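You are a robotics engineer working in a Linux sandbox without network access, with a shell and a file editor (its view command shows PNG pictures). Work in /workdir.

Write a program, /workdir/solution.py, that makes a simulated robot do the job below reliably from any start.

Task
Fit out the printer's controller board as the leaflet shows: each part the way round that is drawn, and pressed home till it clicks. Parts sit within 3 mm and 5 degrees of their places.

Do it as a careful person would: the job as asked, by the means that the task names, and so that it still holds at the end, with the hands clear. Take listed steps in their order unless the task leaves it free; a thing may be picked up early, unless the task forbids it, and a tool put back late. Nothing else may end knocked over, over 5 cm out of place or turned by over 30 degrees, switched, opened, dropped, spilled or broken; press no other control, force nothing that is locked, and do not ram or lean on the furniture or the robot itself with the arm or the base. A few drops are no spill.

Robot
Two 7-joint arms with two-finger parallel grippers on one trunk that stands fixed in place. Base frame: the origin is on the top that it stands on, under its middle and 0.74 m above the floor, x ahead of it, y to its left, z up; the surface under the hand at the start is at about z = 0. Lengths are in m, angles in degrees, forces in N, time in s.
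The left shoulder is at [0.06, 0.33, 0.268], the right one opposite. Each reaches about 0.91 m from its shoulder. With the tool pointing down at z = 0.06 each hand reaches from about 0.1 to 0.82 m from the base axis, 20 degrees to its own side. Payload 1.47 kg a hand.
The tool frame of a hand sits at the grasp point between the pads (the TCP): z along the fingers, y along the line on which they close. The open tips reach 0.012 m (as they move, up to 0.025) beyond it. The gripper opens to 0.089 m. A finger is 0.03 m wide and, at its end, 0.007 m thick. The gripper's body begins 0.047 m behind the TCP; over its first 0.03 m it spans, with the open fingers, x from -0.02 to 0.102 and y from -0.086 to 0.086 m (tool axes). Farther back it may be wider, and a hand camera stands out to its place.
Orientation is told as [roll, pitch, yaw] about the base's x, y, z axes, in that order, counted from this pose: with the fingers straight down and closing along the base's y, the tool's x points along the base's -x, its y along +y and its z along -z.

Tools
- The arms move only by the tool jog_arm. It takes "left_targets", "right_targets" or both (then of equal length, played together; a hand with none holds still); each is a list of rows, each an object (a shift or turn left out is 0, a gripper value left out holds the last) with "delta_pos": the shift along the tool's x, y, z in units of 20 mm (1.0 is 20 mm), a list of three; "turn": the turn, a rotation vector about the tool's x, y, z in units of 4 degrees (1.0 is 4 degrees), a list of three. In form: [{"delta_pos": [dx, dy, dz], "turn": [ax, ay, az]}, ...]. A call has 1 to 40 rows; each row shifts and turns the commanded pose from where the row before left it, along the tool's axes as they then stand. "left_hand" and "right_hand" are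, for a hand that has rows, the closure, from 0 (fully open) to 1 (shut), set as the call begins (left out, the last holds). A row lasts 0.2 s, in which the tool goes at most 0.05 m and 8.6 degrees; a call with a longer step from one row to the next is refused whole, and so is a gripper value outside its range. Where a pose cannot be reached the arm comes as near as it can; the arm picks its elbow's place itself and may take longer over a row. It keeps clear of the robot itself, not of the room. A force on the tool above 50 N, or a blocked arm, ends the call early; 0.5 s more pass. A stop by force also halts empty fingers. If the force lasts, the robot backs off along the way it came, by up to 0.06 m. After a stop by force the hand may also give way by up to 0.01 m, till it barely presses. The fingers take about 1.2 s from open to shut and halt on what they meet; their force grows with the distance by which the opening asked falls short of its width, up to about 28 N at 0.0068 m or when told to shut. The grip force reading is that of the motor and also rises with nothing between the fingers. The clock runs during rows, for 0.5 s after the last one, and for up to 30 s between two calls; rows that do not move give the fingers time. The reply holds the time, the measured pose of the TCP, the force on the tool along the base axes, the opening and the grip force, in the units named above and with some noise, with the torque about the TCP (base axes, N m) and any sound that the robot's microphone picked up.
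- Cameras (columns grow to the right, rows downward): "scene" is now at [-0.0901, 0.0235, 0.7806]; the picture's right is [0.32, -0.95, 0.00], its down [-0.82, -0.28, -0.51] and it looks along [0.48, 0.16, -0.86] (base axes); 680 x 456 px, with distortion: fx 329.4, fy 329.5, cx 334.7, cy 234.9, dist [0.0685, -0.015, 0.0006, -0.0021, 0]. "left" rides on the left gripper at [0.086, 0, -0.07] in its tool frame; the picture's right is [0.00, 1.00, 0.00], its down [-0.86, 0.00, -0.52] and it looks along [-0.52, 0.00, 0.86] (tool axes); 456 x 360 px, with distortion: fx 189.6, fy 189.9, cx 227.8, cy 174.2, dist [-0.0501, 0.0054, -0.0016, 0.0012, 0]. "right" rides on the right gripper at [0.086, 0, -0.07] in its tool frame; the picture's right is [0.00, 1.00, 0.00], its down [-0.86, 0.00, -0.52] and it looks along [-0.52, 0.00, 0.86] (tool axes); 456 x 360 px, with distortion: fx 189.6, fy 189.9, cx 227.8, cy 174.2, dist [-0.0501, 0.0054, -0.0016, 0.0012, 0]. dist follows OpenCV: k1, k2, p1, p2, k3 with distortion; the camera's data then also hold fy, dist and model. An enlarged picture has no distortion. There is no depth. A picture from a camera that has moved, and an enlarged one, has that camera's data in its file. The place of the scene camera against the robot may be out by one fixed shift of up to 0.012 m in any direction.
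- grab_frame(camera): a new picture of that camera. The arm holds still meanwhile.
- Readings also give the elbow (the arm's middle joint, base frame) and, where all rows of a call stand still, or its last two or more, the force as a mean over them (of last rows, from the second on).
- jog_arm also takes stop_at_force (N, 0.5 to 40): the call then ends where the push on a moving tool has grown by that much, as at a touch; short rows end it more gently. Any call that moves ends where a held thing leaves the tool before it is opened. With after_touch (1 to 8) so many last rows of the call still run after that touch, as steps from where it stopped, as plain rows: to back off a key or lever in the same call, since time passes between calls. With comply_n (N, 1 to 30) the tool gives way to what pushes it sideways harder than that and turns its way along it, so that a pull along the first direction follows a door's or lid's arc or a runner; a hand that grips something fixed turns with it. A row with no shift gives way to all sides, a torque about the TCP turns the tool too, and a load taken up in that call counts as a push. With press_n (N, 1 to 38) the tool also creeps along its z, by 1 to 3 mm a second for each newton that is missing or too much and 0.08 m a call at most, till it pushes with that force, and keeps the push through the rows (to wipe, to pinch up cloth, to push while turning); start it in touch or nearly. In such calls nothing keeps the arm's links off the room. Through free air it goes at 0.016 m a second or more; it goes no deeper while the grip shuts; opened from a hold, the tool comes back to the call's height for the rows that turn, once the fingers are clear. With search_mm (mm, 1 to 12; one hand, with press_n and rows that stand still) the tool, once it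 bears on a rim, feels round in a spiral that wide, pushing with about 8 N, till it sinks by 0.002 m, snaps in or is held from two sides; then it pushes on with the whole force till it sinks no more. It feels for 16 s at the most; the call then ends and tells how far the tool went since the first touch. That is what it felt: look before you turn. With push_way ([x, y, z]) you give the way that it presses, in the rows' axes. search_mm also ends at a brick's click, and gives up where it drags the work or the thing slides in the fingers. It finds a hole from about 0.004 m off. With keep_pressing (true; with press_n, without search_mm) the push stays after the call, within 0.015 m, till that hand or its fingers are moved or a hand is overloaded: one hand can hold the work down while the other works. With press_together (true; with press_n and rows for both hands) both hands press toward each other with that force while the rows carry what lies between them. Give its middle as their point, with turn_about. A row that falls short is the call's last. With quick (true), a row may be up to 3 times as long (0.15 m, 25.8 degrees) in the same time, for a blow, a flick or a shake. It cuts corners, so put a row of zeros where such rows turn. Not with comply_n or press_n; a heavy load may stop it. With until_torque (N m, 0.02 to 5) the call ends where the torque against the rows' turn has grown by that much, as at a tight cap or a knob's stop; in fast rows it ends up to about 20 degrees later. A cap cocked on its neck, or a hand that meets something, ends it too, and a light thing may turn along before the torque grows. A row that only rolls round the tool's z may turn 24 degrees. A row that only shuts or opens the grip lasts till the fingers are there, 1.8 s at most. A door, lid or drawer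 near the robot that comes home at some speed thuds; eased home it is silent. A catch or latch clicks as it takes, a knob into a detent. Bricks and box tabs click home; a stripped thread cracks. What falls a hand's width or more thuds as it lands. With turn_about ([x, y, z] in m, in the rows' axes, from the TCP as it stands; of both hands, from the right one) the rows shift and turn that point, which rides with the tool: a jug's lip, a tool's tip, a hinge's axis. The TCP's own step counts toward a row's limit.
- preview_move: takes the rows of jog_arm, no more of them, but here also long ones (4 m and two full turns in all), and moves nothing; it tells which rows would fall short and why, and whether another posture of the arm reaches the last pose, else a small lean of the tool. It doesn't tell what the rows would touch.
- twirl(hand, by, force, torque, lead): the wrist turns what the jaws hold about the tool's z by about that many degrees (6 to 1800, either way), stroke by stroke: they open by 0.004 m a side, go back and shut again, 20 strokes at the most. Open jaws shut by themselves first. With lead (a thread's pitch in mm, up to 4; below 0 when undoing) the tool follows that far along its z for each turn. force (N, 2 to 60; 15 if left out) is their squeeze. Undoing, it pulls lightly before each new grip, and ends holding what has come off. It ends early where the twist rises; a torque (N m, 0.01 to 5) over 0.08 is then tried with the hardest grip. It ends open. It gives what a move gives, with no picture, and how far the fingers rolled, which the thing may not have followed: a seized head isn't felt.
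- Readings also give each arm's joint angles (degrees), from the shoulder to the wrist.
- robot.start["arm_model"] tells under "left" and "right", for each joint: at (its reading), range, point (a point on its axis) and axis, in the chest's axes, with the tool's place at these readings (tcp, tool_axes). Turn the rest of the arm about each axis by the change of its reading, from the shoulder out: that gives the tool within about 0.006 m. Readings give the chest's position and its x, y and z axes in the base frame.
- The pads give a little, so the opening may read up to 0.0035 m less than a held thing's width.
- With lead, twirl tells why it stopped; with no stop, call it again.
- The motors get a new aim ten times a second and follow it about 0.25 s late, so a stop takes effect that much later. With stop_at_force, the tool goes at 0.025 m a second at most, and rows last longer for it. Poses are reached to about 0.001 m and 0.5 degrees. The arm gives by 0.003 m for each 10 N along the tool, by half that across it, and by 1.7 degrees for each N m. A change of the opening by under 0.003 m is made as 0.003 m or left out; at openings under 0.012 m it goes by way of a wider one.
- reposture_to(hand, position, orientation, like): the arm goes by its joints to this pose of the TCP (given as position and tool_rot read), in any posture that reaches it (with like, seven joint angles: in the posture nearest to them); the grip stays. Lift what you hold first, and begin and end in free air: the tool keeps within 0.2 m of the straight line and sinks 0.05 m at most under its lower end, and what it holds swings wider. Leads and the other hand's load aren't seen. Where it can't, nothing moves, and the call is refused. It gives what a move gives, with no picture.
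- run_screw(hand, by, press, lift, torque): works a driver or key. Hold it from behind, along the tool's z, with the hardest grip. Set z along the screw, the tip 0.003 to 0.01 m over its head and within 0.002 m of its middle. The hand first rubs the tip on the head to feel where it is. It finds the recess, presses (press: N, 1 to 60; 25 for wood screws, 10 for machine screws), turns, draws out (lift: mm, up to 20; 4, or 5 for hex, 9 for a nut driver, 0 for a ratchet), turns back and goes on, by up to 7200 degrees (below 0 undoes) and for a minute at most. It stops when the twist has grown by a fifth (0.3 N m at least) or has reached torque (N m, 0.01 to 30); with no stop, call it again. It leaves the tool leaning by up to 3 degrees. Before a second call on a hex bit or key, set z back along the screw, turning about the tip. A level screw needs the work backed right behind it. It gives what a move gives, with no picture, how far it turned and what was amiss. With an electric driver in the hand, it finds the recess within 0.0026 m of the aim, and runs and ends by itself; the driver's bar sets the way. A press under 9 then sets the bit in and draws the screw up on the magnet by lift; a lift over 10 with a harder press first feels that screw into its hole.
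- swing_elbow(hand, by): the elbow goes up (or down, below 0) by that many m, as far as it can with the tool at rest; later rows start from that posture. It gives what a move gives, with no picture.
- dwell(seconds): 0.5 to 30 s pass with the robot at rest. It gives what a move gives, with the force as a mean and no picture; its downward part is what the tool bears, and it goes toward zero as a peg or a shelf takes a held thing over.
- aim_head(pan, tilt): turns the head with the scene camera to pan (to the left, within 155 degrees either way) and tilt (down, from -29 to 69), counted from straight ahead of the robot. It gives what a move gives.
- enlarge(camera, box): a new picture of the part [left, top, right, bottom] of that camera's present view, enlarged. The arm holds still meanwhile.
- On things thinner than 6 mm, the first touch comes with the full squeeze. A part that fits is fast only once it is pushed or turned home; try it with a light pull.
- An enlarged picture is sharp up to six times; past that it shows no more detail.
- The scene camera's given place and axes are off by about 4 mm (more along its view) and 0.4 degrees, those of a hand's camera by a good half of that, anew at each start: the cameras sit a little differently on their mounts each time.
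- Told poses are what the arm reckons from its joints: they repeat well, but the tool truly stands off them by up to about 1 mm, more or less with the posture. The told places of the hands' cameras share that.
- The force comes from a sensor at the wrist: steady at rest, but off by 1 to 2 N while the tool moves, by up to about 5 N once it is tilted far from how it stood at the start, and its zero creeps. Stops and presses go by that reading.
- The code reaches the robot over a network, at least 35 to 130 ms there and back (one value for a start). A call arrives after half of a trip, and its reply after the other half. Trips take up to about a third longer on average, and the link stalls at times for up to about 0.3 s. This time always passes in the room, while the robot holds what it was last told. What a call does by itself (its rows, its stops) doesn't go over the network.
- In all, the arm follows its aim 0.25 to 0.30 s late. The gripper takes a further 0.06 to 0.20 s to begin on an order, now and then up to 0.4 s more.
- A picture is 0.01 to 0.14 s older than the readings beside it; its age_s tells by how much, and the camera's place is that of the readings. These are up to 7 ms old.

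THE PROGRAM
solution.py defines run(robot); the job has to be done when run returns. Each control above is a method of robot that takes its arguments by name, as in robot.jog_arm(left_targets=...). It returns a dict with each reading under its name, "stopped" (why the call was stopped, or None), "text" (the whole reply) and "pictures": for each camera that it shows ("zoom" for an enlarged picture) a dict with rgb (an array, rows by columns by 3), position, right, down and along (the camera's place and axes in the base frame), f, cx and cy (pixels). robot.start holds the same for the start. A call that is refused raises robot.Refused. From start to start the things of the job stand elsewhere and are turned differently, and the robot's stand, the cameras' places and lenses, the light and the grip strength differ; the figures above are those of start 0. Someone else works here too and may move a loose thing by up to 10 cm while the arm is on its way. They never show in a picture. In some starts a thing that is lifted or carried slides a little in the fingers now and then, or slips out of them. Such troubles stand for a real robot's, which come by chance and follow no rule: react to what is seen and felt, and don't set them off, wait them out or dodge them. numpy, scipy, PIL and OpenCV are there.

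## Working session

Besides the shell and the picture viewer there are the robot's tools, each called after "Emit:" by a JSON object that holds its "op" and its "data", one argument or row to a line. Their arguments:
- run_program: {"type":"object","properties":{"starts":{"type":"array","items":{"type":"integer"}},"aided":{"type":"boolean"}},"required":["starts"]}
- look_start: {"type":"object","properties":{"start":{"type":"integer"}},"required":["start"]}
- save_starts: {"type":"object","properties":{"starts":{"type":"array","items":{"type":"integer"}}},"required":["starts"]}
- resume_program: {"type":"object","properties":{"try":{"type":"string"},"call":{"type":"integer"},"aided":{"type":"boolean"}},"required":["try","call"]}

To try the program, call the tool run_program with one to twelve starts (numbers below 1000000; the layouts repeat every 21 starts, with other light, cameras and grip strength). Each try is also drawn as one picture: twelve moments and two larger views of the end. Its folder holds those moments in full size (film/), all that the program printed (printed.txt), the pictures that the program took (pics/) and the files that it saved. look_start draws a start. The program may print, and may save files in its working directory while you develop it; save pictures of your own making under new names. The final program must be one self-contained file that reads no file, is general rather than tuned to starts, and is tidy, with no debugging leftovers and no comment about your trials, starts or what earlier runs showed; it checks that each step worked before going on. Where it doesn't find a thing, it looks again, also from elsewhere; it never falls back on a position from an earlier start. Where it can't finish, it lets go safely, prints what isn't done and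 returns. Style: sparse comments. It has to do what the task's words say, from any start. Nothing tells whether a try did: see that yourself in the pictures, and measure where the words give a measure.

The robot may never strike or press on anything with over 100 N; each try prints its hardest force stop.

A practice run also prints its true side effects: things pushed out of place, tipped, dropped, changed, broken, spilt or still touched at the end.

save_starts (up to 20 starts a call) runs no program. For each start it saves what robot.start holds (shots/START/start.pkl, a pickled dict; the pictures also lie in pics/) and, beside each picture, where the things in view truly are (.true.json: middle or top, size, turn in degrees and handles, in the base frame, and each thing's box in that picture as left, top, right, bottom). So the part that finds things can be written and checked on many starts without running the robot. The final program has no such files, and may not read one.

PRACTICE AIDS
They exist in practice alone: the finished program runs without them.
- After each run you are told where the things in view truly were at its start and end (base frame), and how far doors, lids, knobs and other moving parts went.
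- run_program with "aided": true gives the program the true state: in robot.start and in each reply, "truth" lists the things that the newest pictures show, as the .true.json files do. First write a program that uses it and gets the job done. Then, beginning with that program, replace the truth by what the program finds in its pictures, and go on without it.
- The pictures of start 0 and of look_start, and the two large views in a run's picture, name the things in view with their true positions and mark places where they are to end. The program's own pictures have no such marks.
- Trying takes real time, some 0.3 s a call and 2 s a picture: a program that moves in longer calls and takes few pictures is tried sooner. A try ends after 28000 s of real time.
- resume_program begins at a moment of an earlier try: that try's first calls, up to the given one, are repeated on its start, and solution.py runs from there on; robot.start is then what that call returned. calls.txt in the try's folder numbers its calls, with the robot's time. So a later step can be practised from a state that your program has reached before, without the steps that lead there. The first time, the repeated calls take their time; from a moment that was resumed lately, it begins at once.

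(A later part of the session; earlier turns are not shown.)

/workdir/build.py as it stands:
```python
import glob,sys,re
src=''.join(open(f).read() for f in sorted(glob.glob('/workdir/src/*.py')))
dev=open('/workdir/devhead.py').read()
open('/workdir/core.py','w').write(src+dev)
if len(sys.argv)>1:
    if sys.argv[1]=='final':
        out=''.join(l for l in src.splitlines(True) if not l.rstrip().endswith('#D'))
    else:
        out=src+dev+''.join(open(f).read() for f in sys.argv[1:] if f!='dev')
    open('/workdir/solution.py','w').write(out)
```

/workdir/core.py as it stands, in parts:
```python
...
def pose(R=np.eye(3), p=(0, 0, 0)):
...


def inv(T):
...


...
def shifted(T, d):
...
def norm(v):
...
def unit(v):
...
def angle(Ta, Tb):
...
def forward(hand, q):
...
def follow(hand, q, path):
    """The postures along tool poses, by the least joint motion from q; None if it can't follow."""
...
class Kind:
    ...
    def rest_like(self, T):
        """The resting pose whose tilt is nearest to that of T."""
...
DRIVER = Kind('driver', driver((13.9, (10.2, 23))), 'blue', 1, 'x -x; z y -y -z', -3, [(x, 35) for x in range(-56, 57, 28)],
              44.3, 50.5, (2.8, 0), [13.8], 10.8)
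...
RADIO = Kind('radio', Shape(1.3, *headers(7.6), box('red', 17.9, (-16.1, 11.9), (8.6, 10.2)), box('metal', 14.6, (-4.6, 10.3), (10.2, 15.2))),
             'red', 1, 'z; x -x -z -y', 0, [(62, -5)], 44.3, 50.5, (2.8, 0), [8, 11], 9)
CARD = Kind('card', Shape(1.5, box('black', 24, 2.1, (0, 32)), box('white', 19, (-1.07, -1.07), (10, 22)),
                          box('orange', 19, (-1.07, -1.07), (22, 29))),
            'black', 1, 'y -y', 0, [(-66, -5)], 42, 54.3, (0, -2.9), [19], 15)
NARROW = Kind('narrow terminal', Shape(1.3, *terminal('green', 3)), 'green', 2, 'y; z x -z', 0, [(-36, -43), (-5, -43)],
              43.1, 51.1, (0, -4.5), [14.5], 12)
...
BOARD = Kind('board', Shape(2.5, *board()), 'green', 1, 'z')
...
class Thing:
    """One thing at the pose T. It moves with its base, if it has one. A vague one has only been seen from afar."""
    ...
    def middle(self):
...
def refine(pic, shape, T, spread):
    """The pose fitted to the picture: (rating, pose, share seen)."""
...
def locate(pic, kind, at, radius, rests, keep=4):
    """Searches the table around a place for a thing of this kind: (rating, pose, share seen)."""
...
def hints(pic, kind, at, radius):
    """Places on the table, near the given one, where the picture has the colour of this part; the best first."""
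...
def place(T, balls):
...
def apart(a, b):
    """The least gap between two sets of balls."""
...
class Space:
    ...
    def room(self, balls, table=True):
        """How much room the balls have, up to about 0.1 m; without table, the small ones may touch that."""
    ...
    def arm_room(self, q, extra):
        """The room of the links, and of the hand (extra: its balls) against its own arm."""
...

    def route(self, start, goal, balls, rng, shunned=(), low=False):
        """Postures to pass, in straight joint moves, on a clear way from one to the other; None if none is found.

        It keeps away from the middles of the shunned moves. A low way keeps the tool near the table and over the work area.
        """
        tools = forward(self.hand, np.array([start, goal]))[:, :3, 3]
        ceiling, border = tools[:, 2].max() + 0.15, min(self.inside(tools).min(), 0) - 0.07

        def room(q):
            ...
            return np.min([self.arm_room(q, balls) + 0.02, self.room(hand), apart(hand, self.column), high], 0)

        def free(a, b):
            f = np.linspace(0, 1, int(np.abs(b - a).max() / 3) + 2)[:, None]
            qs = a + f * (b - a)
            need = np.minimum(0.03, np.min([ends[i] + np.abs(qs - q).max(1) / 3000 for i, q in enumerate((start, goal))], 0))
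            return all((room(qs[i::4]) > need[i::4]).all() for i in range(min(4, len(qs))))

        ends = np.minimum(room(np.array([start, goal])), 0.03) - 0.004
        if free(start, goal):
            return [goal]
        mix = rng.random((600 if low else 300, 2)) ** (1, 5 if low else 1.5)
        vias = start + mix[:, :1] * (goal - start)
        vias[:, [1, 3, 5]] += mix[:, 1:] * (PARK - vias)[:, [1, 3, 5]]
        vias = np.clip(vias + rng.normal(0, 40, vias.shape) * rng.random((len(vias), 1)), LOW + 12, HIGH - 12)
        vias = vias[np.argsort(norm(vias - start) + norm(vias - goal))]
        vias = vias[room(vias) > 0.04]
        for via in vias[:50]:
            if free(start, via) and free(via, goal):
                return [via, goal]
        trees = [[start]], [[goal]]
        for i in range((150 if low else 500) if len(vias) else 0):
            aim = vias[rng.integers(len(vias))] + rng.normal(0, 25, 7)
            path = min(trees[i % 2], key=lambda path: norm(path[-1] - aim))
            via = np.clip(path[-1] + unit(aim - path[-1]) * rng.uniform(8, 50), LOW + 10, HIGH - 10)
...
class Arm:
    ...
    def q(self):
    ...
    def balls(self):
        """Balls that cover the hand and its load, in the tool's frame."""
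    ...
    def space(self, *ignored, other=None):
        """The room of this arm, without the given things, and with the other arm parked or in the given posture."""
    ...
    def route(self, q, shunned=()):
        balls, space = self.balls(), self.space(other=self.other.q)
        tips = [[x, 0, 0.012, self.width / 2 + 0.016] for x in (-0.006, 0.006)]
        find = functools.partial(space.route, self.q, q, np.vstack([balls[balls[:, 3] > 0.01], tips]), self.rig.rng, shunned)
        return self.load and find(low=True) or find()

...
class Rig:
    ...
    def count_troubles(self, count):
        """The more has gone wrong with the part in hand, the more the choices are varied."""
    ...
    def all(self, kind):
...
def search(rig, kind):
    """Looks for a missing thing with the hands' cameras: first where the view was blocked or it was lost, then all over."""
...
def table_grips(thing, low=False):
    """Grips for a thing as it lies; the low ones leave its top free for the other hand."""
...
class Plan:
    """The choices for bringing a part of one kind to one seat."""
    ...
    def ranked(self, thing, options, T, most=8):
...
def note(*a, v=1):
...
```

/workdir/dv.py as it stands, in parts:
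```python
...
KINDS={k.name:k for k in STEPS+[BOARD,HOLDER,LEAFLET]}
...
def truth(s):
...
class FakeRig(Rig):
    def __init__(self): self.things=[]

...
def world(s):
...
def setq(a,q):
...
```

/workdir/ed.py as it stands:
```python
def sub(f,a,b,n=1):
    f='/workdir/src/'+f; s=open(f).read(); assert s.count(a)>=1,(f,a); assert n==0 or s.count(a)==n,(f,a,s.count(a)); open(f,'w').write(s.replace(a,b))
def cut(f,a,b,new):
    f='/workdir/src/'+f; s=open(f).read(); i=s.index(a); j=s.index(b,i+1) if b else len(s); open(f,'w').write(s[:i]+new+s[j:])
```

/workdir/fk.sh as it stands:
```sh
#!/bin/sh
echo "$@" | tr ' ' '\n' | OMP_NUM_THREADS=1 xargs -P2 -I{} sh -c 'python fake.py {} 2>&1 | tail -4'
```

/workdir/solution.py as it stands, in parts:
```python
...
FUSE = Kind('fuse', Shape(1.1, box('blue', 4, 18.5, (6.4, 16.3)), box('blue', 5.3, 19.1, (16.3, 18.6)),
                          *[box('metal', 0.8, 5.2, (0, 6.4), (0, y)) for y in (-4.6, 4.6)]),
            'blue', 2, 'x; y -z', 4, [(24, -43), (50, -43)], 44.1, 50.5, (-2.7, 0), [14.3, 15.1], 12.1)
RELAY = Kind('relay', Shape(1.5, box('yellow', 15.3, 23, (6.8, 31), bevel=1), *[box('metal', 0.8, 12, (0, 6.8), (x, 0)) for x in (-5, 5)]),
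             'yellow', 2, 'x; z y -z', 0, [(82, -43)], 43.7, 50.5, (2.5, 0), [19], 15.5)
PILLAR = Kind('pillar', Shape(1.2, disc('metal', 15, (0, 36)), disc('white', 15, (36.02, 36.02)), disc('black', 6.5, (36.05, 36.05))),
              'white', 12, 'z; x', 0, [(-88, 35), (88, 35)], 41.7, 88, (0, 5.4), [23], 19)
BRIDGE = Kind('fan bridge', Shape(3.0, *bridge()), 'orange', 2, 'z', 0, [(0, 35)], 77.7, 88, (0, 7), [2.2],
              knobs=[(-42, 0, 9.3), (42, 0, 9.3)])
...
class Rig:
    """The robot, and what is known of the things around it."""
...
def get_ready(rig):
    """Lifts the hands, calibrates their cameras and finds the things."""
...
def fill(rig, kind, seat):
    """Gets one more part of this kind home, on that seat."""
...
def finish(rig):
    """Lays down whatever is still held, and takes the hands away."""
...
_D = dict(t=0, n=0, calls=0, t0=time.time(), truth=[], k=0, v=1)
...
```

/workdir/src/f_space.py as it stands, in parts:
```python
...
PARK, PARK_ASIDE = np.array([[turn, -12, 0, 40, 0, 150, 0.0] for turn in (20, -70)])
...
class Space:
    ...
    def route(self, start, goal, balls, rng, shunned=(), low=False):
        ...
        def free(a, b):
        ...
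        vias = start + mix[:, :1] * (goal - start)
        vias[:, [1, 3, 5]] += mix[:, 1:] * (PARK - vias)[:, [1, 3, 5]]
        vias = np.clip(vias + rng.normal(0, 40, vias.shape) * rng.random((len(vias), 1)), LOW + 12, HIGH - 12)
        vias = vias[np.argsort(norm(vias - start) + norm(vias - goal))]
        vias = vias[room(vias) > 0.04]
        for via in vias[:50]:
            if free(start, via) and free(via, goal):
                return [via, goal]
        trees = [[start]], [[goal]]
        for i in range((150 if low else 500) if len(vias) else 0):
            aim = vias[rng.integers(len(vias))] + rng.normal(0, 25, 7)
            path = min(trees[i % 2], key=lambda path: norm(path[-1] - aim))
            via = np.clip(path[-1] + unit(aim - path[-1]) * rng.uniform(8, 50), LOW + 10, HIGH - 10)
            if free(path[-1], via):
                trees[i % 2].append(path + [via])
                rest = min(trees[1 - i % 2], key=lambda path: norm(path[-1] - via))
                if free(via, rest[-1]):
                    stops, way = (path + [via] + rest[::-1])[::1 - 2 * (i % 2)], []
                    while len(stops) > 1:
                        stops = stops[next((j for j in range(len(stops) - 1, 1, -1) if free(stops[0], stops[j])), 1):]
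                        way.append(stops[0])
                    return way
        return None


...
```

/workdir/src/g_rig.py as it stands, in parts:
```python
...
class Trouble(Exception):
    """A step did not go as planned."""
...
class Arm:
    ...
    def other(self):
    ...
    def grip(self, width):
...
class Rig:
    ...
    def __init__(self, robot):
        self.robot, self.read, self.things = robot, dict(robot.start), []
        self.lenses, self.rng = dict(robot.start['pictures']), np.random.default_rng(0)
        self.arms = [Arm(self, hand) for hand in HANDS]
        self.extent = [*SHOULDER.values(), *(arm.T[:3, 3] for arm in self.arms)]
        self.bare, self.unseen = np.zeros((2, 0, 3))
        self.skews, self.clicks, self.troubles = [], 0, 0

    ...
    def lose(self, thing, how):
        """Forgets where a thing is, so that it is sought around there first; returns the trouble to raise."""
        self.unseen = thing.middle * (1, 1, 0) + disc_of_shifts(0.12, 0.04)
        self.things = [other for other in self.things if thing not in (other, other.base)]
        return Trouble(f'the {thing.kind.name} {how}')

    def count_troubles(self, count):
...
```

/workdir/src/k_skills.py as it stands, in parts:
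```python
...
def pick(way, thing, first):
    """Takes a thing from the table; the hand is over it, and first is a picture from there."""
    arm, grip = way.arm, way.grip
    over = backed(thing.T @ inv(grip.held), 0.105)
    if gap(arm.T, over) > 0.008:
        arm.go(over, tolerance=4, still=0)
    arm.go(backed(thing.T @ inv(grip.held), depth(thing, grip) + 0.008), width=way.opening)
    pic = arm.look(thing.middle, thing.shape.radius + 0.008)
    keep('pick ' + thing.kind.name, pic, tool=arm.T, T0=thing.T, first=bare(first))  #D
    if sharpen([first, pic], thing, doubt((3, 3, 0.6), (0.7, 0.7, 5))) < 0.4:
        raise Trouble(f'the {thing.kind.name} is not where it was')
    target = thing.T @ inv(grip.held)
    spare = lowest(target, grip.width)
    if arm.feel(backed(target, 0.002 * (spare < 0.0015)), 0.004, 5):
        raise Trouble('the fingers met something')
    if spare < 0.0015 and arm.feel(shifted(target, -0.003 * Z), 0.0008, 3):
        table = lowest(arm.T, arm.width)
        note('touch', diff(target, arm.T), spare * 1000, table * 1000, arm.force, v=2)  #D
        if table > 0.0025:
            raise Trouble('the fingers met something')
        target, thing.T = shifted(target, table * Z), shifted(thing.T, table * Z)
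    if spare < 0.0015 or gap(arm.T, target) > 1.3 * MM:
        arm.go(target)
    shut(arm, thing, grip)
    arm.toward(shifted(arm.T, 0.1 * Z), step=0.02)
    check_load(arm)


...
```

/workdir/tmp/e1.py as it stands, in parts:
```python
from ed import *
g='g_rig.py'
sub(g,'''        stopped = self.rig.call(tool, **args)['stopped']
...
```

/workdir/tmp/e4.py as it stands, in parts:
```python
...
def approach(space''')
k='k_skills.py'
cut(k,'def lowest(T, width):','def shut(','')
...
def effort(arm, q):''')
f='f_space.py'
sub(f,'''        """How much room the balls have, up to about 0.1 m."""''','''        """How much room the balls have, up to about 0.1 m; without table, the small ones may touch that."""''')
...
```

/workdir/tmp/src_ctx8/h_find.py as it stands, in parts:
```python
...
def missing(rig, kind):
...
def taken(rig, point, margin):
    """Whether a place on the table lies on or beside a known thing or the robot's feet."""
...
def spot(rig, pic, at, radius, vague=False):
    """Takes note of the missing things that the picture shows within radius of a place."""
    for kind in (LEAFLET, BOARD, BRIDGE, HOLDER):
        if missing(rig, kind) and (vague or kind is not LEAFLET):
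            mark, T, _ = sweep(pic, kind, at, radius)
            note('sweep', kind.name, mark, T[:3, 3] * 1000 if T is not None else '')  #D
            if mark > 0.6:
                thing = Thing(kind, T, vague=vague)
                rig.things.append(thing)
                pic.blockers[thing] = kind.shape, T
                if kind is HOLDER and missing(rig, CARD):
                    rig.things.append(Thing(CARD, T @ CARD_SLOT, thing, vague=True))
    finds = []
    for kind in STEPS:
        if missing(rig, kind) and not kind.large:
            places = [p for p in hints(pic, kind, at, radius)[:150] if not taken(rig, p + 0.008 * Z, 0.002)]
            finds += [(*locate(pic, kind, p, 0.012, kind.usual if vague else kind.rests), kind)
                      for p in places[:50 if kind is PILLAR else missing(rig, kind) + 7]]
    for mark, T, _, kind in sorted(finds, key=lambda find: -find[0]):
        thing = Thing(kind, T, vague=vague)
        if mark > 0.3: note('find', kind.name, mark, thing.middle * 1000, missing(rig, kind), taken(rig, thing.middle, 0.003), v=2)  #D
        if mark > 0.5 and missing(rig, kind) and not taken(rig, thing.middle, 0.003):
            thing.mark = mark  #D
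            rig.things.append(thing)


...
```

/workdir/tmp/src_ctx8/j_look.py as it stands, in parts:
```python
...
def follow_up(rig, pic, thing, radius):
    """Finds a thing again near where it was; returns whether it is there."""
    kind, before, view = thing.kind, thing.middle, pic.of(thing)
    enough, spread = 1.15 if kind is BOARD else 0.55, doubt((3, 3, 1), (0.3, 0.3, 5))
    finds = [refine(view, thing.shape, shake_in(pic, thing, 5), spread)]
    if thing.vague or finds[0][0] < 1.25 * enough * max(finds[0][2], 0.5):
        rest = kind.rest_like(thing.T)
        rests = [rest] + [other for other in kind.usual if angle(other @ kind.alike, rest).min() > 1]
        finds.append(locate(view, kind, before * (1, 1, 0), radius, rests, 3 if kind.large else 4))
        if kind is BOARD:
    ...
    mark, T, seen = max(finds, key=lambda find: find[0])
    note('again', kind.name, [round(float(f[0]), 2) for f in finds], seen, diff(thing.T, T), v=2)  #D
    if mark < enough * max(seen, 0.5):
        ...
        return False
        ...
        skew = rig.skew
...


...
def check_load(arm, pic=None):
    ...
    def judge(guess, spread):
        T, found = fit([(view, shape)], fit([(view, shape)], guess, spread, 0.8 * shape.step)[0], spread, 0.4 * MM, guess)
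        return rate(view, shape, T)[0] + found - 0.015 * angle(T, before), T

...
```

```bash
cd /workdir && python - <<'EOF'
import glob,re,collections,numpy as np
d=collections.defaultdict(list); fits=collections.defaultdict(list)
for f in glob.glob('runs/023_*/log.txt'):
    prev=''
    for l in open(f):
        m=re.search(r'again (\D+) \[([^\]]*)\] (\S+)',l)
        if m: d[m.group(1)].append(max(map(float,m.group(2).split(',')))/max(float(m.group(3)),.5))
for k,v in d.items(): print(k,len(v),np.round(np.percentile(v,[0,5,15,30,50,80,100]),2))
EOF
grep -h " find " runs/023_*/log.txt | awk '$3!="c15" {print}' | grep -v " c1[0-9] " | awk '{k=$5; if ($6=="terminal") {m=$7} else m=$6; if (m>0.5) print}' | cut -c7-90 | head -50
```

```text
driver 114 [-1.04  0.63  1.27  1.5   1.67  1.84  2.49]
fuse 31 [-0.95  0.63  1.3   1.43  1.5   1.56  1.67]
board 190 [0.24 0.43 0.58 1.64 1.95 2.18 2.52]
wide terminal 17 [1.8  1.82 1.83 1.88 1.92 2.09 2.25]
holder 18 [0.66 0.73 0.85 1.02 1.05 1.14 1.21]
radio 19 [-0.01  0.76  0.97  1.03  1.12  1.28  2.  ]
narrow terminal 35 [0.81 0.95 1.4  1.55 1.6  1.71 1.89]
relay 39 [0.14 0.5  0.57 0.93 1.21 1.58 1.78]
pillar 13 [0.82 0.84 0.87 0.89 0.91 0.93 1.01]
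fan bridge 7 [0.95 0.95 0.95 1.02 1.04 1.09 1.12]
18s c21 find wide terminal 1.91 [552.3 237.2 6.8] 1 False
18s c21 find narrow terminal 1.68 [350.7 -57.8 6.8] 2 False
18s c21 find relay 1.64 [117.0 59.1 7.4] 1 False
18s c21 find driver 1.61 [669.7 520.4 7.5] 5 False
18s c21 find fuse 1.60 [337.2 170.1 2.2] 2 False
18s c21 find driver 1.53 [423.9 105.5 7.5] 4 False
18s c21 find fuse 1.48 [68.7 135.5 2.2] 1 False
18s c21 find narrow terminal 1.40 [187.7 134.5 6.8] 1 False
18s c21 find driver 1.38 [273.6 160.1 7.5] 3 False
18s c21 find driver 1.27 [511.6 293.5 7.5] 2 False
18s c21 find driver 1.21 [624.1 562.0 7.5] 1 False
18s c21 find wide terminal 1.16 [704.2 296.0 6.9] 0 True
18s c21 find fuse 1.05 [511.1 290.9 2.3] 0 True
18s c21 find fuse 0.95 [277.2 165.3 2.2] 0 True
18s c21 find wide terminal 0.91 [472.9 -314.0 6.8] 0 False
18s c21 find pillar 0.90 [103.1 190.5 18.0] 2 False
18s c21 find wide terminal 0.89 [406.1 -376.7 6.8] 0 False
18s c21 find fuse 0.89 [625.8 568.9 2.3] 0 True
18s c21 find pillar 0.83 [207.7 250.6 18.1] 1 False
18s c21 find fuse 0.83 [432.1 95.6 2.2] 0 True
18s c21 find radio 0.81 [209.6 93.4 7.7] 1 False
18s c21 find wide terminal 0.79 [446.4 -337.3 6.7] 0 False
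18s c21 find fuse 0.76 [676.3 534.9 2.2] 0 True
302s c186 find driver 1.59 [365.0 96.1 7.6] 1 False
302s c186 find driver 0.59 [332.2 175.8 11.5] 0 False
866s c556 find relay 1.52 [276.1 110.7 7.6] 1 False
886s c574 find relay 1.77 [304.3 109.5 7.2] 1 False
976s c641 find relay 1.09 [426.6 390.8 15.4] 1 False
16s c21 find relay 1.83 [215.5 133.5 7.3] 1 False
16s c21 find wide terminal 1.63 [751.8 38.2 7.0] 1 False
16s c21 find narrow terminal 1.54 [199.4 3.3 6.8] 2 False
16s c21 find driver 1.51 [638.3 -112.9 7.6] 5 False
16s c21 find driver 1.40 [815.0 94.8 7.6] 4 False
16s c21 find fuse 1.36 [449.9 286.7 2.1] 2 False
16s c21 find wide terminal 1.26 [-181.3 289.8 6.8] 0 False
16s c21 find driver 1.26 [642.4 101.0 7.5] 3 False
16s c21 find driver 1.24 [717.2 -70.6 7.5] 2 False
16s c21 find narrow terminal 1.19 [327.9 52.3 6.8] 1 False
16s c21 find fuse 1.09 [642.9 103.9 2.2] 1 True
16s c21 find wide terminal 1.08 [864.8 -129.9 6.6] 0 True
16s c21 find wide terminal 1.08 [-68.5 -395.7 6.8] 0 False
16s c21 find fuse 1.08 [718.1 -72.8 2.3] 1 True
16s c21 find driver 1.07 [535.8 -69.2 7.5] 1 False
16s c21 find fuse 1.04 [541.6 -70.5 2.2] 1 True
16s c21 find fuse 1.04 [389.7 5.3 2.1] 1 False
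16s c21 find pillar 0.93 [289.3 73.7 18.0] 2 False
16s c21 find radio 0.91 [401.0 108.2 7.6] 1 False
16s c21 find pillar 0.86 [317.5 -162.9 18.0] 1 False
16s c21 find fuse 0.81 [814.0 96.4 2.1] 0 True
16s c21 find fuse 0.75 [643.1 -124.2 2.3] 0 True
```

```bash
cd /workdir && cat > tmp/e8.py <<'EOF'
from ed import *
j='j_look.py'
cut(j,'''    if thing.vague or finds[0][0] < 1.25''','''    note('again',''','''
    def poor(level):
        return max(mark / max(seen, 0.5) for mark, _, seen in finds) < level

    rest, at = kind.rest_like(thing.T), before * (1, 1, 0)
    if thing.vague or poor(1.25 * enough if kind.large else 1.2):
        rests = [rest] + [other for other in kind.usual if angle(other @ kind.alike, rest).min() > 1]
        finds.append(locate(view, kind, at, radius, rests, 3 if kind.large else 4))
        if kind is BOARD:
            finds += [refine(view, kind.shape, finds[1][1] @ pose(p=pitch * X), spread) for pitch in (-0.028, 0.028)]
    if poor(1.2) and not thing.vague and not kind.large:
        finds.append(locate(view, kind, at, radius, kind.rests))
    mark, T, seen = max(finds, key=lambda find: find[0])
''')
sub(j,'''- 0.015 * angle(T, before), T''','''- 0.011 * angle(T, before), T''')
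k='k_skills.py'
sub(k,'''        raise Trouble(f'the {thing.kind.name} is not where it was')
    target = thing.T @ inv(grip.held)
    spare''','''        raise arm.rig.lose(thing, 'does not look right') if thing.misses > 1 else Trouble(f'the {thing.kind.name} has moved')
    target = thing.T @ inv(grip.held)
    spare''')
g='g_rig.py'
sub(g,'''        self.things = [other for other in self.things if thing not in (other, other.base)]
''','''        self.things = [other for other in self.things if thing not in (other, other.base)]
        self.lost.append(Thing(thing.kind, thing.T))
''')
sub(g,'''self.skews, self.clicks, self.troubles = [], 0, 0''','''self.skews, self.lost, self.clicks, self.troubles = [], [], 0, 0''')
h='h_find.py'
sub(h,'''            places = [p for p in hints(pic, kind, at, radius)[:150] if not taken(rig, p + 0.008 * Z, 0.002)]
''','''            places = [p for p in hints(pic, kind, at, radius)[:150] if p[0] > -0.05 and not taken(rig, p + 0.008 * Z, 0.002)]
''')
sub(h,'''        if mark > 0.5 and missing(rig, kind) and not''','''        mark -= 0.3 * sum(lost.kind is kind and norm(lost.middle - thing.middle) < 0.015 for lost in rig.lost)
        if mark > 0.5 and missing(rig, kind) and not''')
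EOF
python tmp/e8.py; python build.py; python - <<'EOF'
from dv import *
a=np.array([t['centre'][:2] for s in range(20) for t in truth(s) if t['name'] in KINDS and t['name']!='leaflet']); print(a.min(0),a.max(0)); print(a[np.argsort(a[:,0])[:12]].tolist())
print({t['name'] for s in range(20) for t in truth(s)})
EOF
cat t10.py | head -30
```

```text
[-0.007 -0.443] [0.819 0.621]
[[-0.007, 0.1], [0.011, -0.231], [0.018, 0.167], [0.05, -0.211], [0.059, -0.044], [0.066, 0.138], [0.07, 0.168], [0.071, 0.064], [0.074, 0.045], [0.076, -0.124], [0.077, 0.051], [0.091, 0.045]]
{'pillar', 'wide terminal', 'card', 'driver', 'board', 'relay', 'radio', 'fuse', 'narrow terminal'}
from dv import *
import sys,os
C=np.array([0.4,0.05,0])
for s in map(int,sys.argv[1:]):
    os.environ['LOG']=f'tmp/log{s}.txt'; open(f'tmp/log{s}.txt','w')
    pic=overview(s); rig=FakeRig(); t=time.time()
    f=f'tmp/big{s}.pkl'
    if os.path.exists(f):
        rig.things=[Thing(KINDS[n],T) for n,T in pickle.load(open(f,'rb'))]
        pic.blockers.update({t:(t.shape,t.T) for t in rig.things if t.kind.large})
    spot(rig,pic,C,0.65)
    pickle.dump([(t.kind.name,t.T) for t in rig.things if t.kind.large or t.kind is CARD],open(f,'wb'))
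    pickle.dump([(t.kind.name,t.T) for t in rig.things],open(f'tmp/world{s}.pkl','wb'))
    tr=truth(s); out=[]; ok=[]
    for th in rig.things:
        if th.kind in (LEAFLET,HOLDER,BRIDGE): continue
        c=[(norm((th.middle-x['centre'])[:2]),i) for i,x in enumerate(tr) if x['name']==th.kind.name]
        if c and min(c)[0]<0.022: tr.pop(min(c)[1]); ok.append((getattr(th,'mark',9),th.kind.name))
        else: out.append(f"FALSE {th.kind.name} {getattr(th,'mark',0):.2f} {th.middle[:2].round(2)}")
    print(s,f'{time.time()-t:.0f}s',*[l.split()[-4][:5] for l in open(f'tmp/log{s}.txt').read().replace('[ ','[').splitlines() if 'sweep' in l],'low',*[f'{n[:4]}{m:.2f}' for m,n in sorted(ok)[:3]],*out,*[f"MISS {x['name']} {x['centre'][:2]}" for x in tr],flush=True)
```

```bash
cd /workdir && sed -i 's/p\[0\] > -0.05 and/p[0] > -0.08 and/' src/h_find.py && python build.py && time ./fk.sh 0 1 2 3 2>&1 | cut -c1-420
```

```text
0 driv 51/2 driv 52/1 driv 51/1 driv 84/3 driv 80/3 radi 37/1 card 50/1 narr 50/2 narr 50/1 wide 49/2 rela 42/1 fuse 48/2 fuse 79/2 pill 35/2 pill 49/2 fan  39/1 T 855 lay 3 trouble 0 follow 0 zmax 0.30 bent 10
1 driv 50/2 driv 47/1 driv 71/2 driv 65/2 driv 69/2 radi 26/1 card 37/1 narr 49/1 narr 46/1 wide 76/4 rela 52/2 fuse 45/2 fuse 73/3 pill 31/6 pill 31/1 fan  63/1 T 831 lay 6 trouble 0 follow 0 zmax 0.21 bent 0
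2 driv 49/1 driv 52/1 driv 46/1 driv 70/2 driv 74/2 radi 26/0 card 34/0 narr 52/2 narr 49/1 wide 65/2 rela 50/2 fuse 53/2 fuse 50/2 pill 31/2 pill 30/1 fan  56/1 T 789 lay 4 trouble 0 follow 0 zmax 0.22 bent 0
3 driv 44/1 driv 45/2 driv 52/1 driv 54/1 driv 69/2 radi 26/1 card 37/1 narr 49/2 narr 45/2 wide 83/2 rela 79/3 fuse 53/2 fuse 54/1 pill 37/1 pill 30/1 fan  33/1 T 792 lay 3 trouble 0 follow 0 zmax 0.27 bent 0
real	0m58.811s
user	1m45.803s
sys	0m1.891s
```

```bash
cd /workdir && time ./fk.sh 4 5 6 7 8 9 10 11 12 13 14 15 16 17 18 19 2>&1 | sed 's/[a-z]* *[0-9]*\/[0-9]* //g' | cut -c1-300; grep -h TROUBLE tmp/fake*.log | cut -d' ' -f3- | sort | uniq -c
```

```text
4 T 770 lay 2 trouble 0 follow 0 zmax 0.22 bent 0
5 T 743 lay 0 trouble 0 follow 0 zmax 0.21 bent 0
6 T 774 lay 4 trouble 1 follow 3 zmax 0.23 bent 2
7 T 793 lay 3 trouble 0 follow 0 zmax 0.23 bent 2
8 T 734 lay 1 trouble 0 follow 0 zmax 0.25 bent 1
  File "/workdir/dv.py", line 50, in world
    rig=Rig(FakeRobot(s)); rig.things=[Thing(KINDS[n],T) for n,T in pickle.load(open(f'tmp/world{s}.pkl','rb'))]
                                                                                ~~~~^^^^^^^^^^^^^^^^^^^^^^^^^^
FileNotFoundError: [Errno 2] No such file or directory: 'tmp/world10.pkl'
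11 T 920 lay 7 trouble 0 follow 0 zmax 0.24 bent 2
12 T 845 lay 5 trouble 0 follow 0 zmax 0.27 bent 1
9 narr 9/61!there is no clear way for the arm T 734 lay 0 trouble 18 follow 2 zmax 0.21 bent 3
13 T 840 lay 5 trouble 0 follow 0 zmax 0.29 bent 2
  File "/workdir/dv.py", line 50, in world
    rig=Rig(FakeRobot(s)); rig.things=[Thing(KINDS[n],T) for n,T in pickle.load(open(f'tmp/world{s}.pkl','rb'))]
                                                                                ~~~~^^^^^^^^^^^^^^^^^^^^^^^^^^
FileNotFoundError: [Errno 2] No such file or directory: 'tmp/world15.pkl'
  File "/workdir/dv.py", line 50, in world
    rig=Rig(FakeRobot(s)); rig.things=[Thing(KINDS[n],T) for n,T in pickle.load(open(f'tmp/world{s}.pkl','rb'))]
                                                                                ~~~~^^^^^^^^^^^^^^^^^^^^^^^^^^
FileNotFoundError: [Errno 2] No such file or directory: 'tmp/world16.pkl'
  File "/workdir/dv.py", line 50, in world
    rig=Rig(FakeRobot(s)); rig.things=[Thing(KINDS[n],T) for n,T in pickle.load(open(f'tmp/world{s}.pkl','rb'))]
                                                                                ~~~~^^^^^^^^^^^^^^^^^^^^^^^^^^
FileNotFoundError: [Errno 2] No such file or directory: 'tmp/world17.pkl'
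14 T 789 lay 2 trouble 0 follow 0 zmax 0.21 bent 0
18 T 816 lay 3 trouble 1 follow 0 zmax 0.30 bent 8
19 T 785 lay 3 trouble 0 follow 0 zmax 0.27 bent 0
      1 TROUBLE a pose is out of reach
      1 TROUBLE the driver can not be taken up from here
     17 TROUBLE there is no clear way for the arm
      1 TROUBLE there is no way to take up a narrow terminal
real	4m19.343s
user	8m8.102s
sys	0m6.729s
```

```bash
cd /workdir && grep -n -B8 -A6 -m1 "no clear way" tmp/fake9.log | cut -c1-170; grep -c . tmp/fake9.log; grep -A40 -m1 "no clear way" tmp/fake9.log | grep -v "rep " | cut -c1-140 | head -30;  OMP_NUM_THREADS=1 python t10.py 10 15 & OMP_NUM_THREADS=1 python t10.py 16 17; wait
```

```text
161-380s c253 rim narrow terminal right 0.08
162-    . 381s c255 aim [0.0 -0.0 0.0 0.0 0.0 -0.0]
163-    . 385s c256 ! jog_arm line {}
164-    . 385s c256 lower True 2.26 [0.0 0.0 0.0]
165-385s c256 lowered narrow terminal -7.78 of 8.00 [-0.1 -0.1 -0.0 0.0 0.0 -0.0] [0.0 0.0 0.0] 1
166-388s c260 FITTED narrow terminal [] [213.3 -94.4 54.9] -9.25
167-388s c260 == narrow terminal 1 real 11
168-388s c260 way narrow terminal [10.8 -231.4 6.8] right open 34.20 22.20 tilt 15.00
169:388s c260 TROUBLE there is no clear way for the arm
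170-390s c261 way narrow terminal [10.8 -231.4 6.8] right open 28.14 16.14 tilt 15.00
171-390s c261 TROUBLE there is no clear way for the arm
172-390s c261 way narrow terminal [10.8 -231.4 6.8] left open 28.14 16.14 tilt 15.00
173-    . 392s c262 rep r [-11.2 -26.3 4.1 94.4 2.6 110.5 -28.5] off 0.00 [348.2 -348.7 508.4]
174-    . 394s c263 rep r [-70.0 -12.0 0.0 40.0 0.0 150.0 -28.5] off 0.00 [117.2 -487.3 660.3]
175-394s c263 TROUBLE there is no clear way for the arm
344
388s c260 TROUBLE there is no clear way for the arm
390s c261 way narrow terminal [10.8 -231.4 6.8] right open 28.14 16.14 tilt 15.00
390s c261 TROUBLE there is no clear way for the arm
390s c261 way narrow terminal [10.8 -231.4 6.8] left open 28.14 16.14 tilt 15.00
394s c263 TROUBLE there is no clear way for the arm
394s c263 way narrow terminal [10.8 -231.4 6.8] left open 28.14 16.14 tilt 15.00
394s c263 TROUBLE there is no clear way for the arm
394s c263 way narrow terminal [10.8 -231.4 6.8] right open 28.14 16.14 tilt 15.00
394s c263 TROUBLE there is no clear way for the arm
394s c263 way narrow terminal [10.8 -231.4 6.8] right open 34.20 22.20 tilt 15.00
394s c263 TROUBLE there is no clear way for the arm
394s c263 way narrow terminal [10.8 -231.4 6.8] left open 28.14 16.14 tilt 15.00
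394s c263 TROUBLE there is no clear way for the arm
394s c263 way narrow terminal [10.8 -231.4 6.8] left open 28.14 16.14 tilt 15.00
394s c263 TROUBLE there is no clear way for the arm
394s c263 way narrow terminal [10.8 -231.4 6.8] right open 28.14 16.14 tilt 15.00
394s c263 TROUBLE there is no clear way for the arm
394s c263 way narrow terminal [10.8 -231.4 6.8] right open 34.20 22.20 tilt 30.00
394s c263 TROUBLE there is no clear way for the arm
394s c263 way narrow terminal [10.8 -231.4 6.8] left open 28.14 16.14 tilt 15.00
394s c263 TROUBLE there is no clear way for the arm
394s c263 way narrow terminal [10.8 -231.4 6.8] left open 28.14 16.14 tilt 15.00
394s c263 TROUBLE there is no clear way for the arm
397s c264 == wide terminal 0 real 73
397s c264 way wide terminal [235.8 135.4 6.8] right open 43.39 31.39 tilt 0.00
406s c271 shut right wide terminal 31.39 for 31.39 F [0.0] [0.0 0.0 0.0] [-0.0 0.0 -0.0 0.0 -0.0 -0.0]
    . 416s c278 meet [0.0 0.0 0.0 0.0 0.0 0.0]
419s c280 shut left wide terminal 31.38 for 31.38 F [0.1] [0.0 0.0 0.0] [0.0 -0.0 -0.0 -0.0 0.0 -0.0]
    . 437s c290 ! jog_arm line {}
437s c290 rim wide terminal left 0.08Traceback (most recent call last):
  File "/workdir/t10.py", line 11, in <module>
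    spot(rig,pic,C,0.65)
    ~~~~^^^^^^^^^^^^^^^^
  File "/workdir/core.py", line 1315, in spot
    mark -= 0.3 * sum(lost.kind is kind and norm(lost.middle - thing.middle) < 0.015 for lost in rig.lost)
                                                                                                 ^^^^^^^^
AttributeError: 'FakeRig' object has no attribute 'lost'. Did you mean: 'lose'?
Traceback (most recent call last):
  File "/workdir/t10.py", line 11, in <module>
    spot(rig,pic,C,0.65)
    ~~~~^^^^^^^^^^^^^^^^
  File "/workdir/core.py", line 1315, in spot
    mark -= 0.3 * sum(lost.kind is kind and norm(lost.middle - thing.middle) < 0.015 for lost in rig.lost)
                                                                                                 ^^^^^^^^
AttributeError: 'FakeRig' object has no attribute 'lost'. Did you mean: 'lose'?
```

```bash
cd /workdir && sed -i 's/def __init__(self): self.things=\[\]/def __init__(self): self.things=[]; self.lost=[]/' dv.py && (OMP_NUM_THREADS=1 python t10.py 10 15 & OMP_NUM_THREADS=1 python t10.py 16 17; wait); cat > t31.py <<'EOF'
from dv import *
rig=world(9)
for a in rig.arms: a.aim=a.T
rig.extent=rig.area
rig.things=[t for t in rig.things if t.kind not in (DRIVER,RADIO,CARD)]
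th=min(rig.all(NARROW),key=lambda t:t.middle[0]); print(th.middle)
plan=Plan(rig,NARROW,NARROW.seats[1])
opts=[(a,g) for g in table_grips(th) for a in rig.arms]
for w in plan.ranked(th,opts,th.T,30):
    a=w.arm; sp=a.space(); b=a.balls(); b=np.vstack([b[b[:,3]>0.01],[[x,0,0.012,a.width/2+0.016] for x in (-0.006,0.006)]])
    T=forward(a.hand,w.q); hand=place(T,b); t0=time.time(); r=a.route(w.q)
    print(a.hand,round(w.grip.cost,1),w.q.round(),'arm %.3f hand %.3f col %.3f'%(sp.arm_room(w.q,b)+0.02,sp.room(hand),apart(hand,sp.column)),r and len(r),'%.1fs'%(time.time()-t0),flush=True)
EOF
OMP_NUM_THREADS=1 python t31.py
```

```text
10 54s 2.04 1.19 1.22 low pill0.84 radi0.97 pill1.01
16 55s 2.11 0.95 1.04 low pill0.83 narr0.91 driv0.99 FALSE pillar 0.61 [ 0.36 -0.02] MISS pillar [0.477, 0.349]
15 59s 1.87 1.17 1.20 low pill0.99 pill0.99 driv1.25 FALSE radio 0.66 [ 0.72 -0.22] MISS radio [0.391, 0.093]
17 61s 1.90 1.02 1.18 low radi0.75 pill0.89 pill1.06
[ 0.01083052 -0.2313695   0.00681894]
right 3.3 [ 44.  83. 113. 158. -48. 117.  36.] arm 0.021 hand 0.040 col 0.050 None 2.6s
right 2.0 [-131.  -49.  -61.  160.  140.  -73. -147.] arm 0.036 hand 0.069 col 0.037 None 2.6s
right 1.6 [-167.  -55.  -64.  156.  143.  -69.  -98.] arm 0.028 hand 0.033 col 0.045 None 2.7s
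right 1.7 [-166.  -58.  -63.  158.  142.  -70.  -94.] arm 0.039 hand 0.038 col 0.040 None 2.7s
right 1.8 [-166.  -57.  -62.  159.  144.  -70.  -94.] arm 0.045 hand 0.042 col 0.034 None 2.7s
right 2.4 [-129.  -48.  -62.  159.  140.  -72. -147.] arm 0.030 hand 0.063 col 0.041 None 2.9s
right 2.1 [-166.  -56.  -65.  155.  142.  -70.  -98.] arm 0.022 hand 0.029 col 0.050 None 3.2s
right 2.3 [-167.  -57.  -60.  159.  145.  -69.  -94.] arm 0.046 hand 0.047 col 0.029 None 3.1s
right 3.2 [-128.  -47.  -64.  158.  140.  -72. -147.] arm 0.024 hand 0.057 col 0.045 None 2.9s
right 3.0 [-158.  -72.  -65.  157.  134.  -81.  -84.] arm 0.034 hand 0.024 col 0.055 None 3.1s
right 3.3 [-158.  -74.  -66.  156.  133.  -82.  -83.] arm 0.029 hand 0.020 col 0.061 None 2.8s
```

```bash
cd /workdir && cat build.py; mv src src_new && cp -r tmp/src_ctx7 src && python build.py && ./fk.sh 9 | cut -c1-400; rm -r src && mv src_new src && python build.py; grep -A14 "== narrow terminal 1" tmp/fake9.log | cut -c1-150
```

```text
import glob,sys,re
src=''.join(open(f).read() for f in sorted(glob.glob('/workdir/src/*.py')))
dev=open('/workdir/devhead.py').read()
open('/workdir/core.py','w').write(src+dev)
if len(sys.argv)>1:
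    if sys.argv[1]=='final':
        out=''.join(l for l in src.splitlines(True) if not l.rstrip().endswith('#D'))
    else:
        out=src+dev+''.join(open(f).read() for f in sys.argv[1:] if f!='dev')
    open('/workdir/solution.py','w').write(out)
9 driv 47/3 driv 51/4 driv 50/2 driv 49/1 driv 49/1 radi 34/3 card 36/1 narr 46/1 narr 94/25 wide 50/2 rela 41/1 fuse 49/3 fuse 49/3 pill 29/2 pill 47/9 fan  39/2 T 763 lay 1 trouble 4 follow 0 zmax 0.33 bent 2
362s c252 == narrow terminal 1 real 16
362s c252 way narrow terminal [10.8 -231.4 6.8] right open 34.20 22.20 tilt 15.00
    . 364s c253 rep l [-2.4 -10.3 21.2 88.9 31.2 106.1 74.2] off 0.00 [364.1 71.8 480.4]
    . 366s c254 rep l [20.0 -12.0 0.0 40.0 0.0 150.0 74.2] off 0.00 [217.3 272.8 660.3]
366s c254 TROUBLE no clear way
367s c255 way narrow terminal [10.8 -231.4 6.8] right open 28.14 16.14 tilt 15.00
367s c255 TROUBLE no clear way
367s c255 way narrow terminal [10.8 -231.4 6.8] left open 28.14 16.14 tilt 15.00
    . 369s c256 rep r [-9.3 -26.2 2.5 94.4 1.5 110.4 63.6] off 0.00 [348.3 -353.9 508.0]
    . 372s c257 rep r [-70.0 -12.0 0.0 40.0 0.0 150.0 63.6] off 0.00 [117.2 -487.3 660.3]
    . 375s c258 rep l [21.9 -2.1 36.0 81.8 -25.0 117.3 -45.4] off 0.00 [340.3 78.1 465.1]
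    . 379s c259 rep l [23.7 7.8 72.0 123.7 -50.1 84.6 -165.0] off 0.00 [199.9 -62.5 214.1]
    . 380s c260 rep l [29.5 22.8 68.4 118.1 -38.3 53.1 -148.3] off 0.00 [62.0 -186.1 156.8]
    . 381s c261 rep l [30.4 26.5 66.7 123.3 -40.1 36.4 -155.5] off 0.00 [14.7 -203.8 132.6]
386s c266 shut left narrow terminal 16.14 for 16.14 F [0.1] [0.0 0.0 0.0] [0.0 -0.0 0.0 -0.0 0.0 0.0]
```

```bash
cd /workdir && cat > tmp/e9.py <<'EOF'
from ed import *
f='f_space.py'
sub(f,'''        trees = [[start]], [[goal]]
''','''        trees = [[start]], [[goal]]
        for tree, way in itertools.product(trees, (Z, Z + X, Z + Y, Z - Y)):
            path = tree[0]
            for _ in range(8):
                higher = follow(self.hand, path[-1], [shifted(forward(self.hand, path[-1]), 0.04 * unit(way))])
                if higher is None or not free(path[-1], higher[0]):
                    break
                path = path + [higher[0]]
                tree.append(path)
''')
EOF
python tmp/e9.py; python build.py; cat >> t31.py <<'EOF'
for tr in (2,3):
  rig.count_troubles(tr); setq(rig.arms[1],PARK_ASIDE)
  for w in plan.ranked(th,[o for o in opts if o[0].hand=='left'],th.T,8):
    a=w.arm; sp=a.space(); b=a.balls(); b=np.vstack([b[b[:,3]>0.01],[[x,0,0.012,a.width/2+0.016] for x in (-0.006,0.006)]])
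    T=forward(a.hand,w.q); hand=place(T,b); t0=time.time(); r=a.route(w.q)
    print(tr,a.hand,round(w.grip.cost,1),w.q.round(),'arm %.3f hand %.3f col %.3f'%(sp.arm_room(w.q,b)+0.02,sp.room(hand),apart(hand,sp.column)),r and len(r),'%.1fs'%(time.time()-t0),flush=True)
EOF
OMP_NUM_THREADS=1 python t31.py
```

```text
[ 0.01083052 -0.2313695   0.00681894]
right 3.3 [ 44.  83. 113. 158. -48. 117.  36.] arm 0.021 hand 0.040 col 0.050 None 2.7s
right 2.0 [-131.  -49.  -61.  160.  140.  -73. -147.] arm 0.036 hand 0.069 col 0.037 None 2.8s
right 1.6 [-167.  -55.  -64.  156.  143.  -69.  -98.] arm 0.028 hand 0.033 col 0.045 None 2.8s
right 1.7 [-166.  -58.  -63.  158.  142.  -70.  -94.] arm 0.039 hand 0.038 col 0.040 None 3.0s
right 1.8 [-166.  -57.  -62.  159.  144.  -70.  -94.] arm 0.045 hand 0.042 col 0.034 None 2.7s
right 2.4 [-129.  -48.  -62.  159.  140.  -72. -147.] arm 0.030 hand 0.063 col 0.041 None 2.4s
right 2.1 [-166.  -56.  -65.  155.  142.  -70.  -98.] arm 0.022 hand 0.029 col 0.050 None 2.4s
right 2.3 [-167.  -57.  -60.  159.  145.  -69.  -94.] arm 0.046 hand 0.047 col 0.029 None 2.4s
right 3.2 [-128.  -47.  -64.  158.  140.  -72. -147.] arm 0.024 hand 0.057 col 0.045 None 2.3s
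right 3.0 [-158.  -72.  -65.  157.  134.  -81.  -84.] arm 0.034 hand 0.024 col 0.055 None 2.5s
right 3.3 [-158.  -74.  -66.  156.  133.  -82.  -83.] arm 0.029 hand 0.020 col 0.061 None 2.4s
2 left 1.7 [  30.   26.   67.  123.  -40.   36. -156.] arm 0.050 hand 0.025 col 0.338 None 2.3s
2 left 1.6 [  29.   25.   67.  125.  -39.   35. -156.] arm 0.048 hand 0.030 col 0.332 None 2.3s
2 left 2.1 [  28.   23.   68.  126.  -37.   34. -157.] arm 0.044 hand 0.028 col 0.326 4 2.0s
2 left 3.0 [  27.   22.   69.  128.  -36.   33. -158.] arm 0.041 hand 0.024 col 0.320 None 2.3s
2 left 3.3 [  25.   21.   70.  129.  -34.   33. -159.] arm 0.038 hand 0.020 col 0.314 None 2.3s
3 left 1.7 [  30.   26.   67.  123.  -40.   36. -156.] arm 0.052 hand 0.037 col 0.338 3 1.1s
3 left 1.8 [  31.   28.   66.  122.  -42.   37. -155.] arm 0.056 hand 0.034 col 0.344 5 1.5s
3 left 1.6 [  29.   25.   67.  125.  -39.   35. -156.] arm 0.048 hand 0.033 col 0.332 None 2.4s
3 left 2.0 [-120.  -37. -125.   99.  -48.   70.  124.] arm 0.025 hand 0.013 col 0.436 None 1.7s
3 left 2.1 [  28.   23.   68.  126.  -37.   34. -157.] arm 0.044 hand 0.028 col 0.326 3 1.2s
3 left 2.3 [  38.   24.   59.  121.  -35.   35. -159.] arm 0.053 hand 0.030 col 0.350 None 2.4s
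3 left 2.0 [-120.  -37. -125.   99.  -48.   70.  -56.] arm 0.025 hand 0.037 col 0.436 None 1.8s
3 left 2.2 [-114.  -32. -135.  100.  -41.   66.  -61.] arm 0.023 hand 0.033 col 0.436 None 1.7s
```

```bash
cd /workdir && cat > tmp/e10.py <<'EOF'
from ed import *
f='f_space.py'
sub(f,'shunned=(), low=False):','shunned=(), margin=0.03, low=False):')
sub(f,'need = np.minimum(0.03, np.min(','need = np.minimum(margin, np.min(')
sub(f,'ends = np.minimum(room(np.array([start, goal])), 0.03) - 0.004','ends = np.minimum(room(np.array([start, goal])), margin) - 0.004')
sub(f,'vias[room(vias) > 0.04]','vias[room(vias) > margin + 0.01]')
sub('g_rig.py','return self.load and find(low=True) or find()','return self.load and find(low=True) or find() or find(margin=0.014)')
EOF
python tmp/e10.py; python build.py; OMP_NUM_THREADS=1 python t31.py | cut -c1-8,80-140 > tmp/o1.txt & sed 's/itertools.product(trees, (Z, Z + X, Z + Y, Z - Y))/()/' core.py > tmp/core.py; cp dv.py t31.py tmp/; (cd tmp; ln -sfn ../shots shots; ln -sfn ../runs runs; ln -sfn . tmp; OMP_NUM_THREADS=1 python t31.py | cut -c80-140 > o2.txt); wait; paste tmp/o1.txt tmp/o2.txt; rm tmp/core.py tmp/dv.py tmp/tmp tmp/shots tmp/runs
```

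```text
[ 0.0108	
right 3.one 4.9s	one 5.5s
right 2.0.037 None 5.2s	0.037 None 5.7s
right 1.0.045 None 5.4s	0.045 None 5.3s
right 1.0.040 None 5.4s	0.040 None 5.5s
right 1.0.034 None 5.2s	0.034 None 6.2s
right 2.0.041 None 4.8s	0.041 None 5.2s
right 2.0.050 None 5.4s	0.050 None 5.6s
right 2.0.029 None 5.7s	0.029 None 5.3s
right 3.0.045 None 5.4s	0.045 None 5.1s
right 3.0.055 None 5.3s	0.055 None 6.1s
right 3.0.061 None 5.8s	0.061 None 6.1s
2 left 1 0.338 3 3.3s	 0.338 3 4.3s
2 left 1 0.332 3 3.2s	 0.332 2 3.2s
2 left 2 0.326 3 1.5s	 0.326 2 3.5s
2 left 3 0.314 3 1.0s	 0.314 4 3.5s
2 left 3 0.320 3 3.4s	 0.320 3 4.4s
3 left 1 0.344 4 1.7s	 0.338 3 4.3s
3 left 1 0.338 2 2.9s	 0.332 2 3.5s
3 left 1 0.332 2 3.3s	 0.344 2 3.2s
3 left 2 0.350 3 1.5s	 0.350 4 1.3s
3 left 2 0.326 3 2.8s	 0.326 3 1.9s
3 left 2 0.436 None 3.8s	 0.436 None 4.0s
3 left 2 0.436 None 4.6s	 0.436 None 3.1s
3 left 2 0.436 5 4.0s	 0.436 None 3.7s
```

```bash
cd /workdir && python - <<'EOF'
from ed import *
cut('f_space.py','        for tree, way in itertools.product(trees','        for i in range((150 if low','')
EOF
cat > x10.py <<'EOF'


def run(robot):
    import traceback
    rig = Rig(robot)
    try:
        get_ready(rig)
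        for kind in (RADIO, RELAY, FUSE, PILLAR, BRIDGE):
            for seat in kind.seats:
                try: fill(rig, kind, seat)
                except Trouble as e:
                    note('GIVEUP', e); finish(rig)
        finish(rig)
    except Exception:
        note('CRASH', traceback.format_exc())
    note('END real', int(time.time() - _D['t0']))
EOF
python build.py x10.py && ./fk.sh 9 6 | sed 's/[a-z]* *[0-9]*\/[0-9]* //g'; python -m pyflakes solution.py 2>/dev/null | head
```

```text
6 T 774 lay 4 trouble 1 follow 3 zmax 0.23 bent 2
9 T 834 lay 2 trouble 5 follow 4 zmax 0.56 bent 4
```

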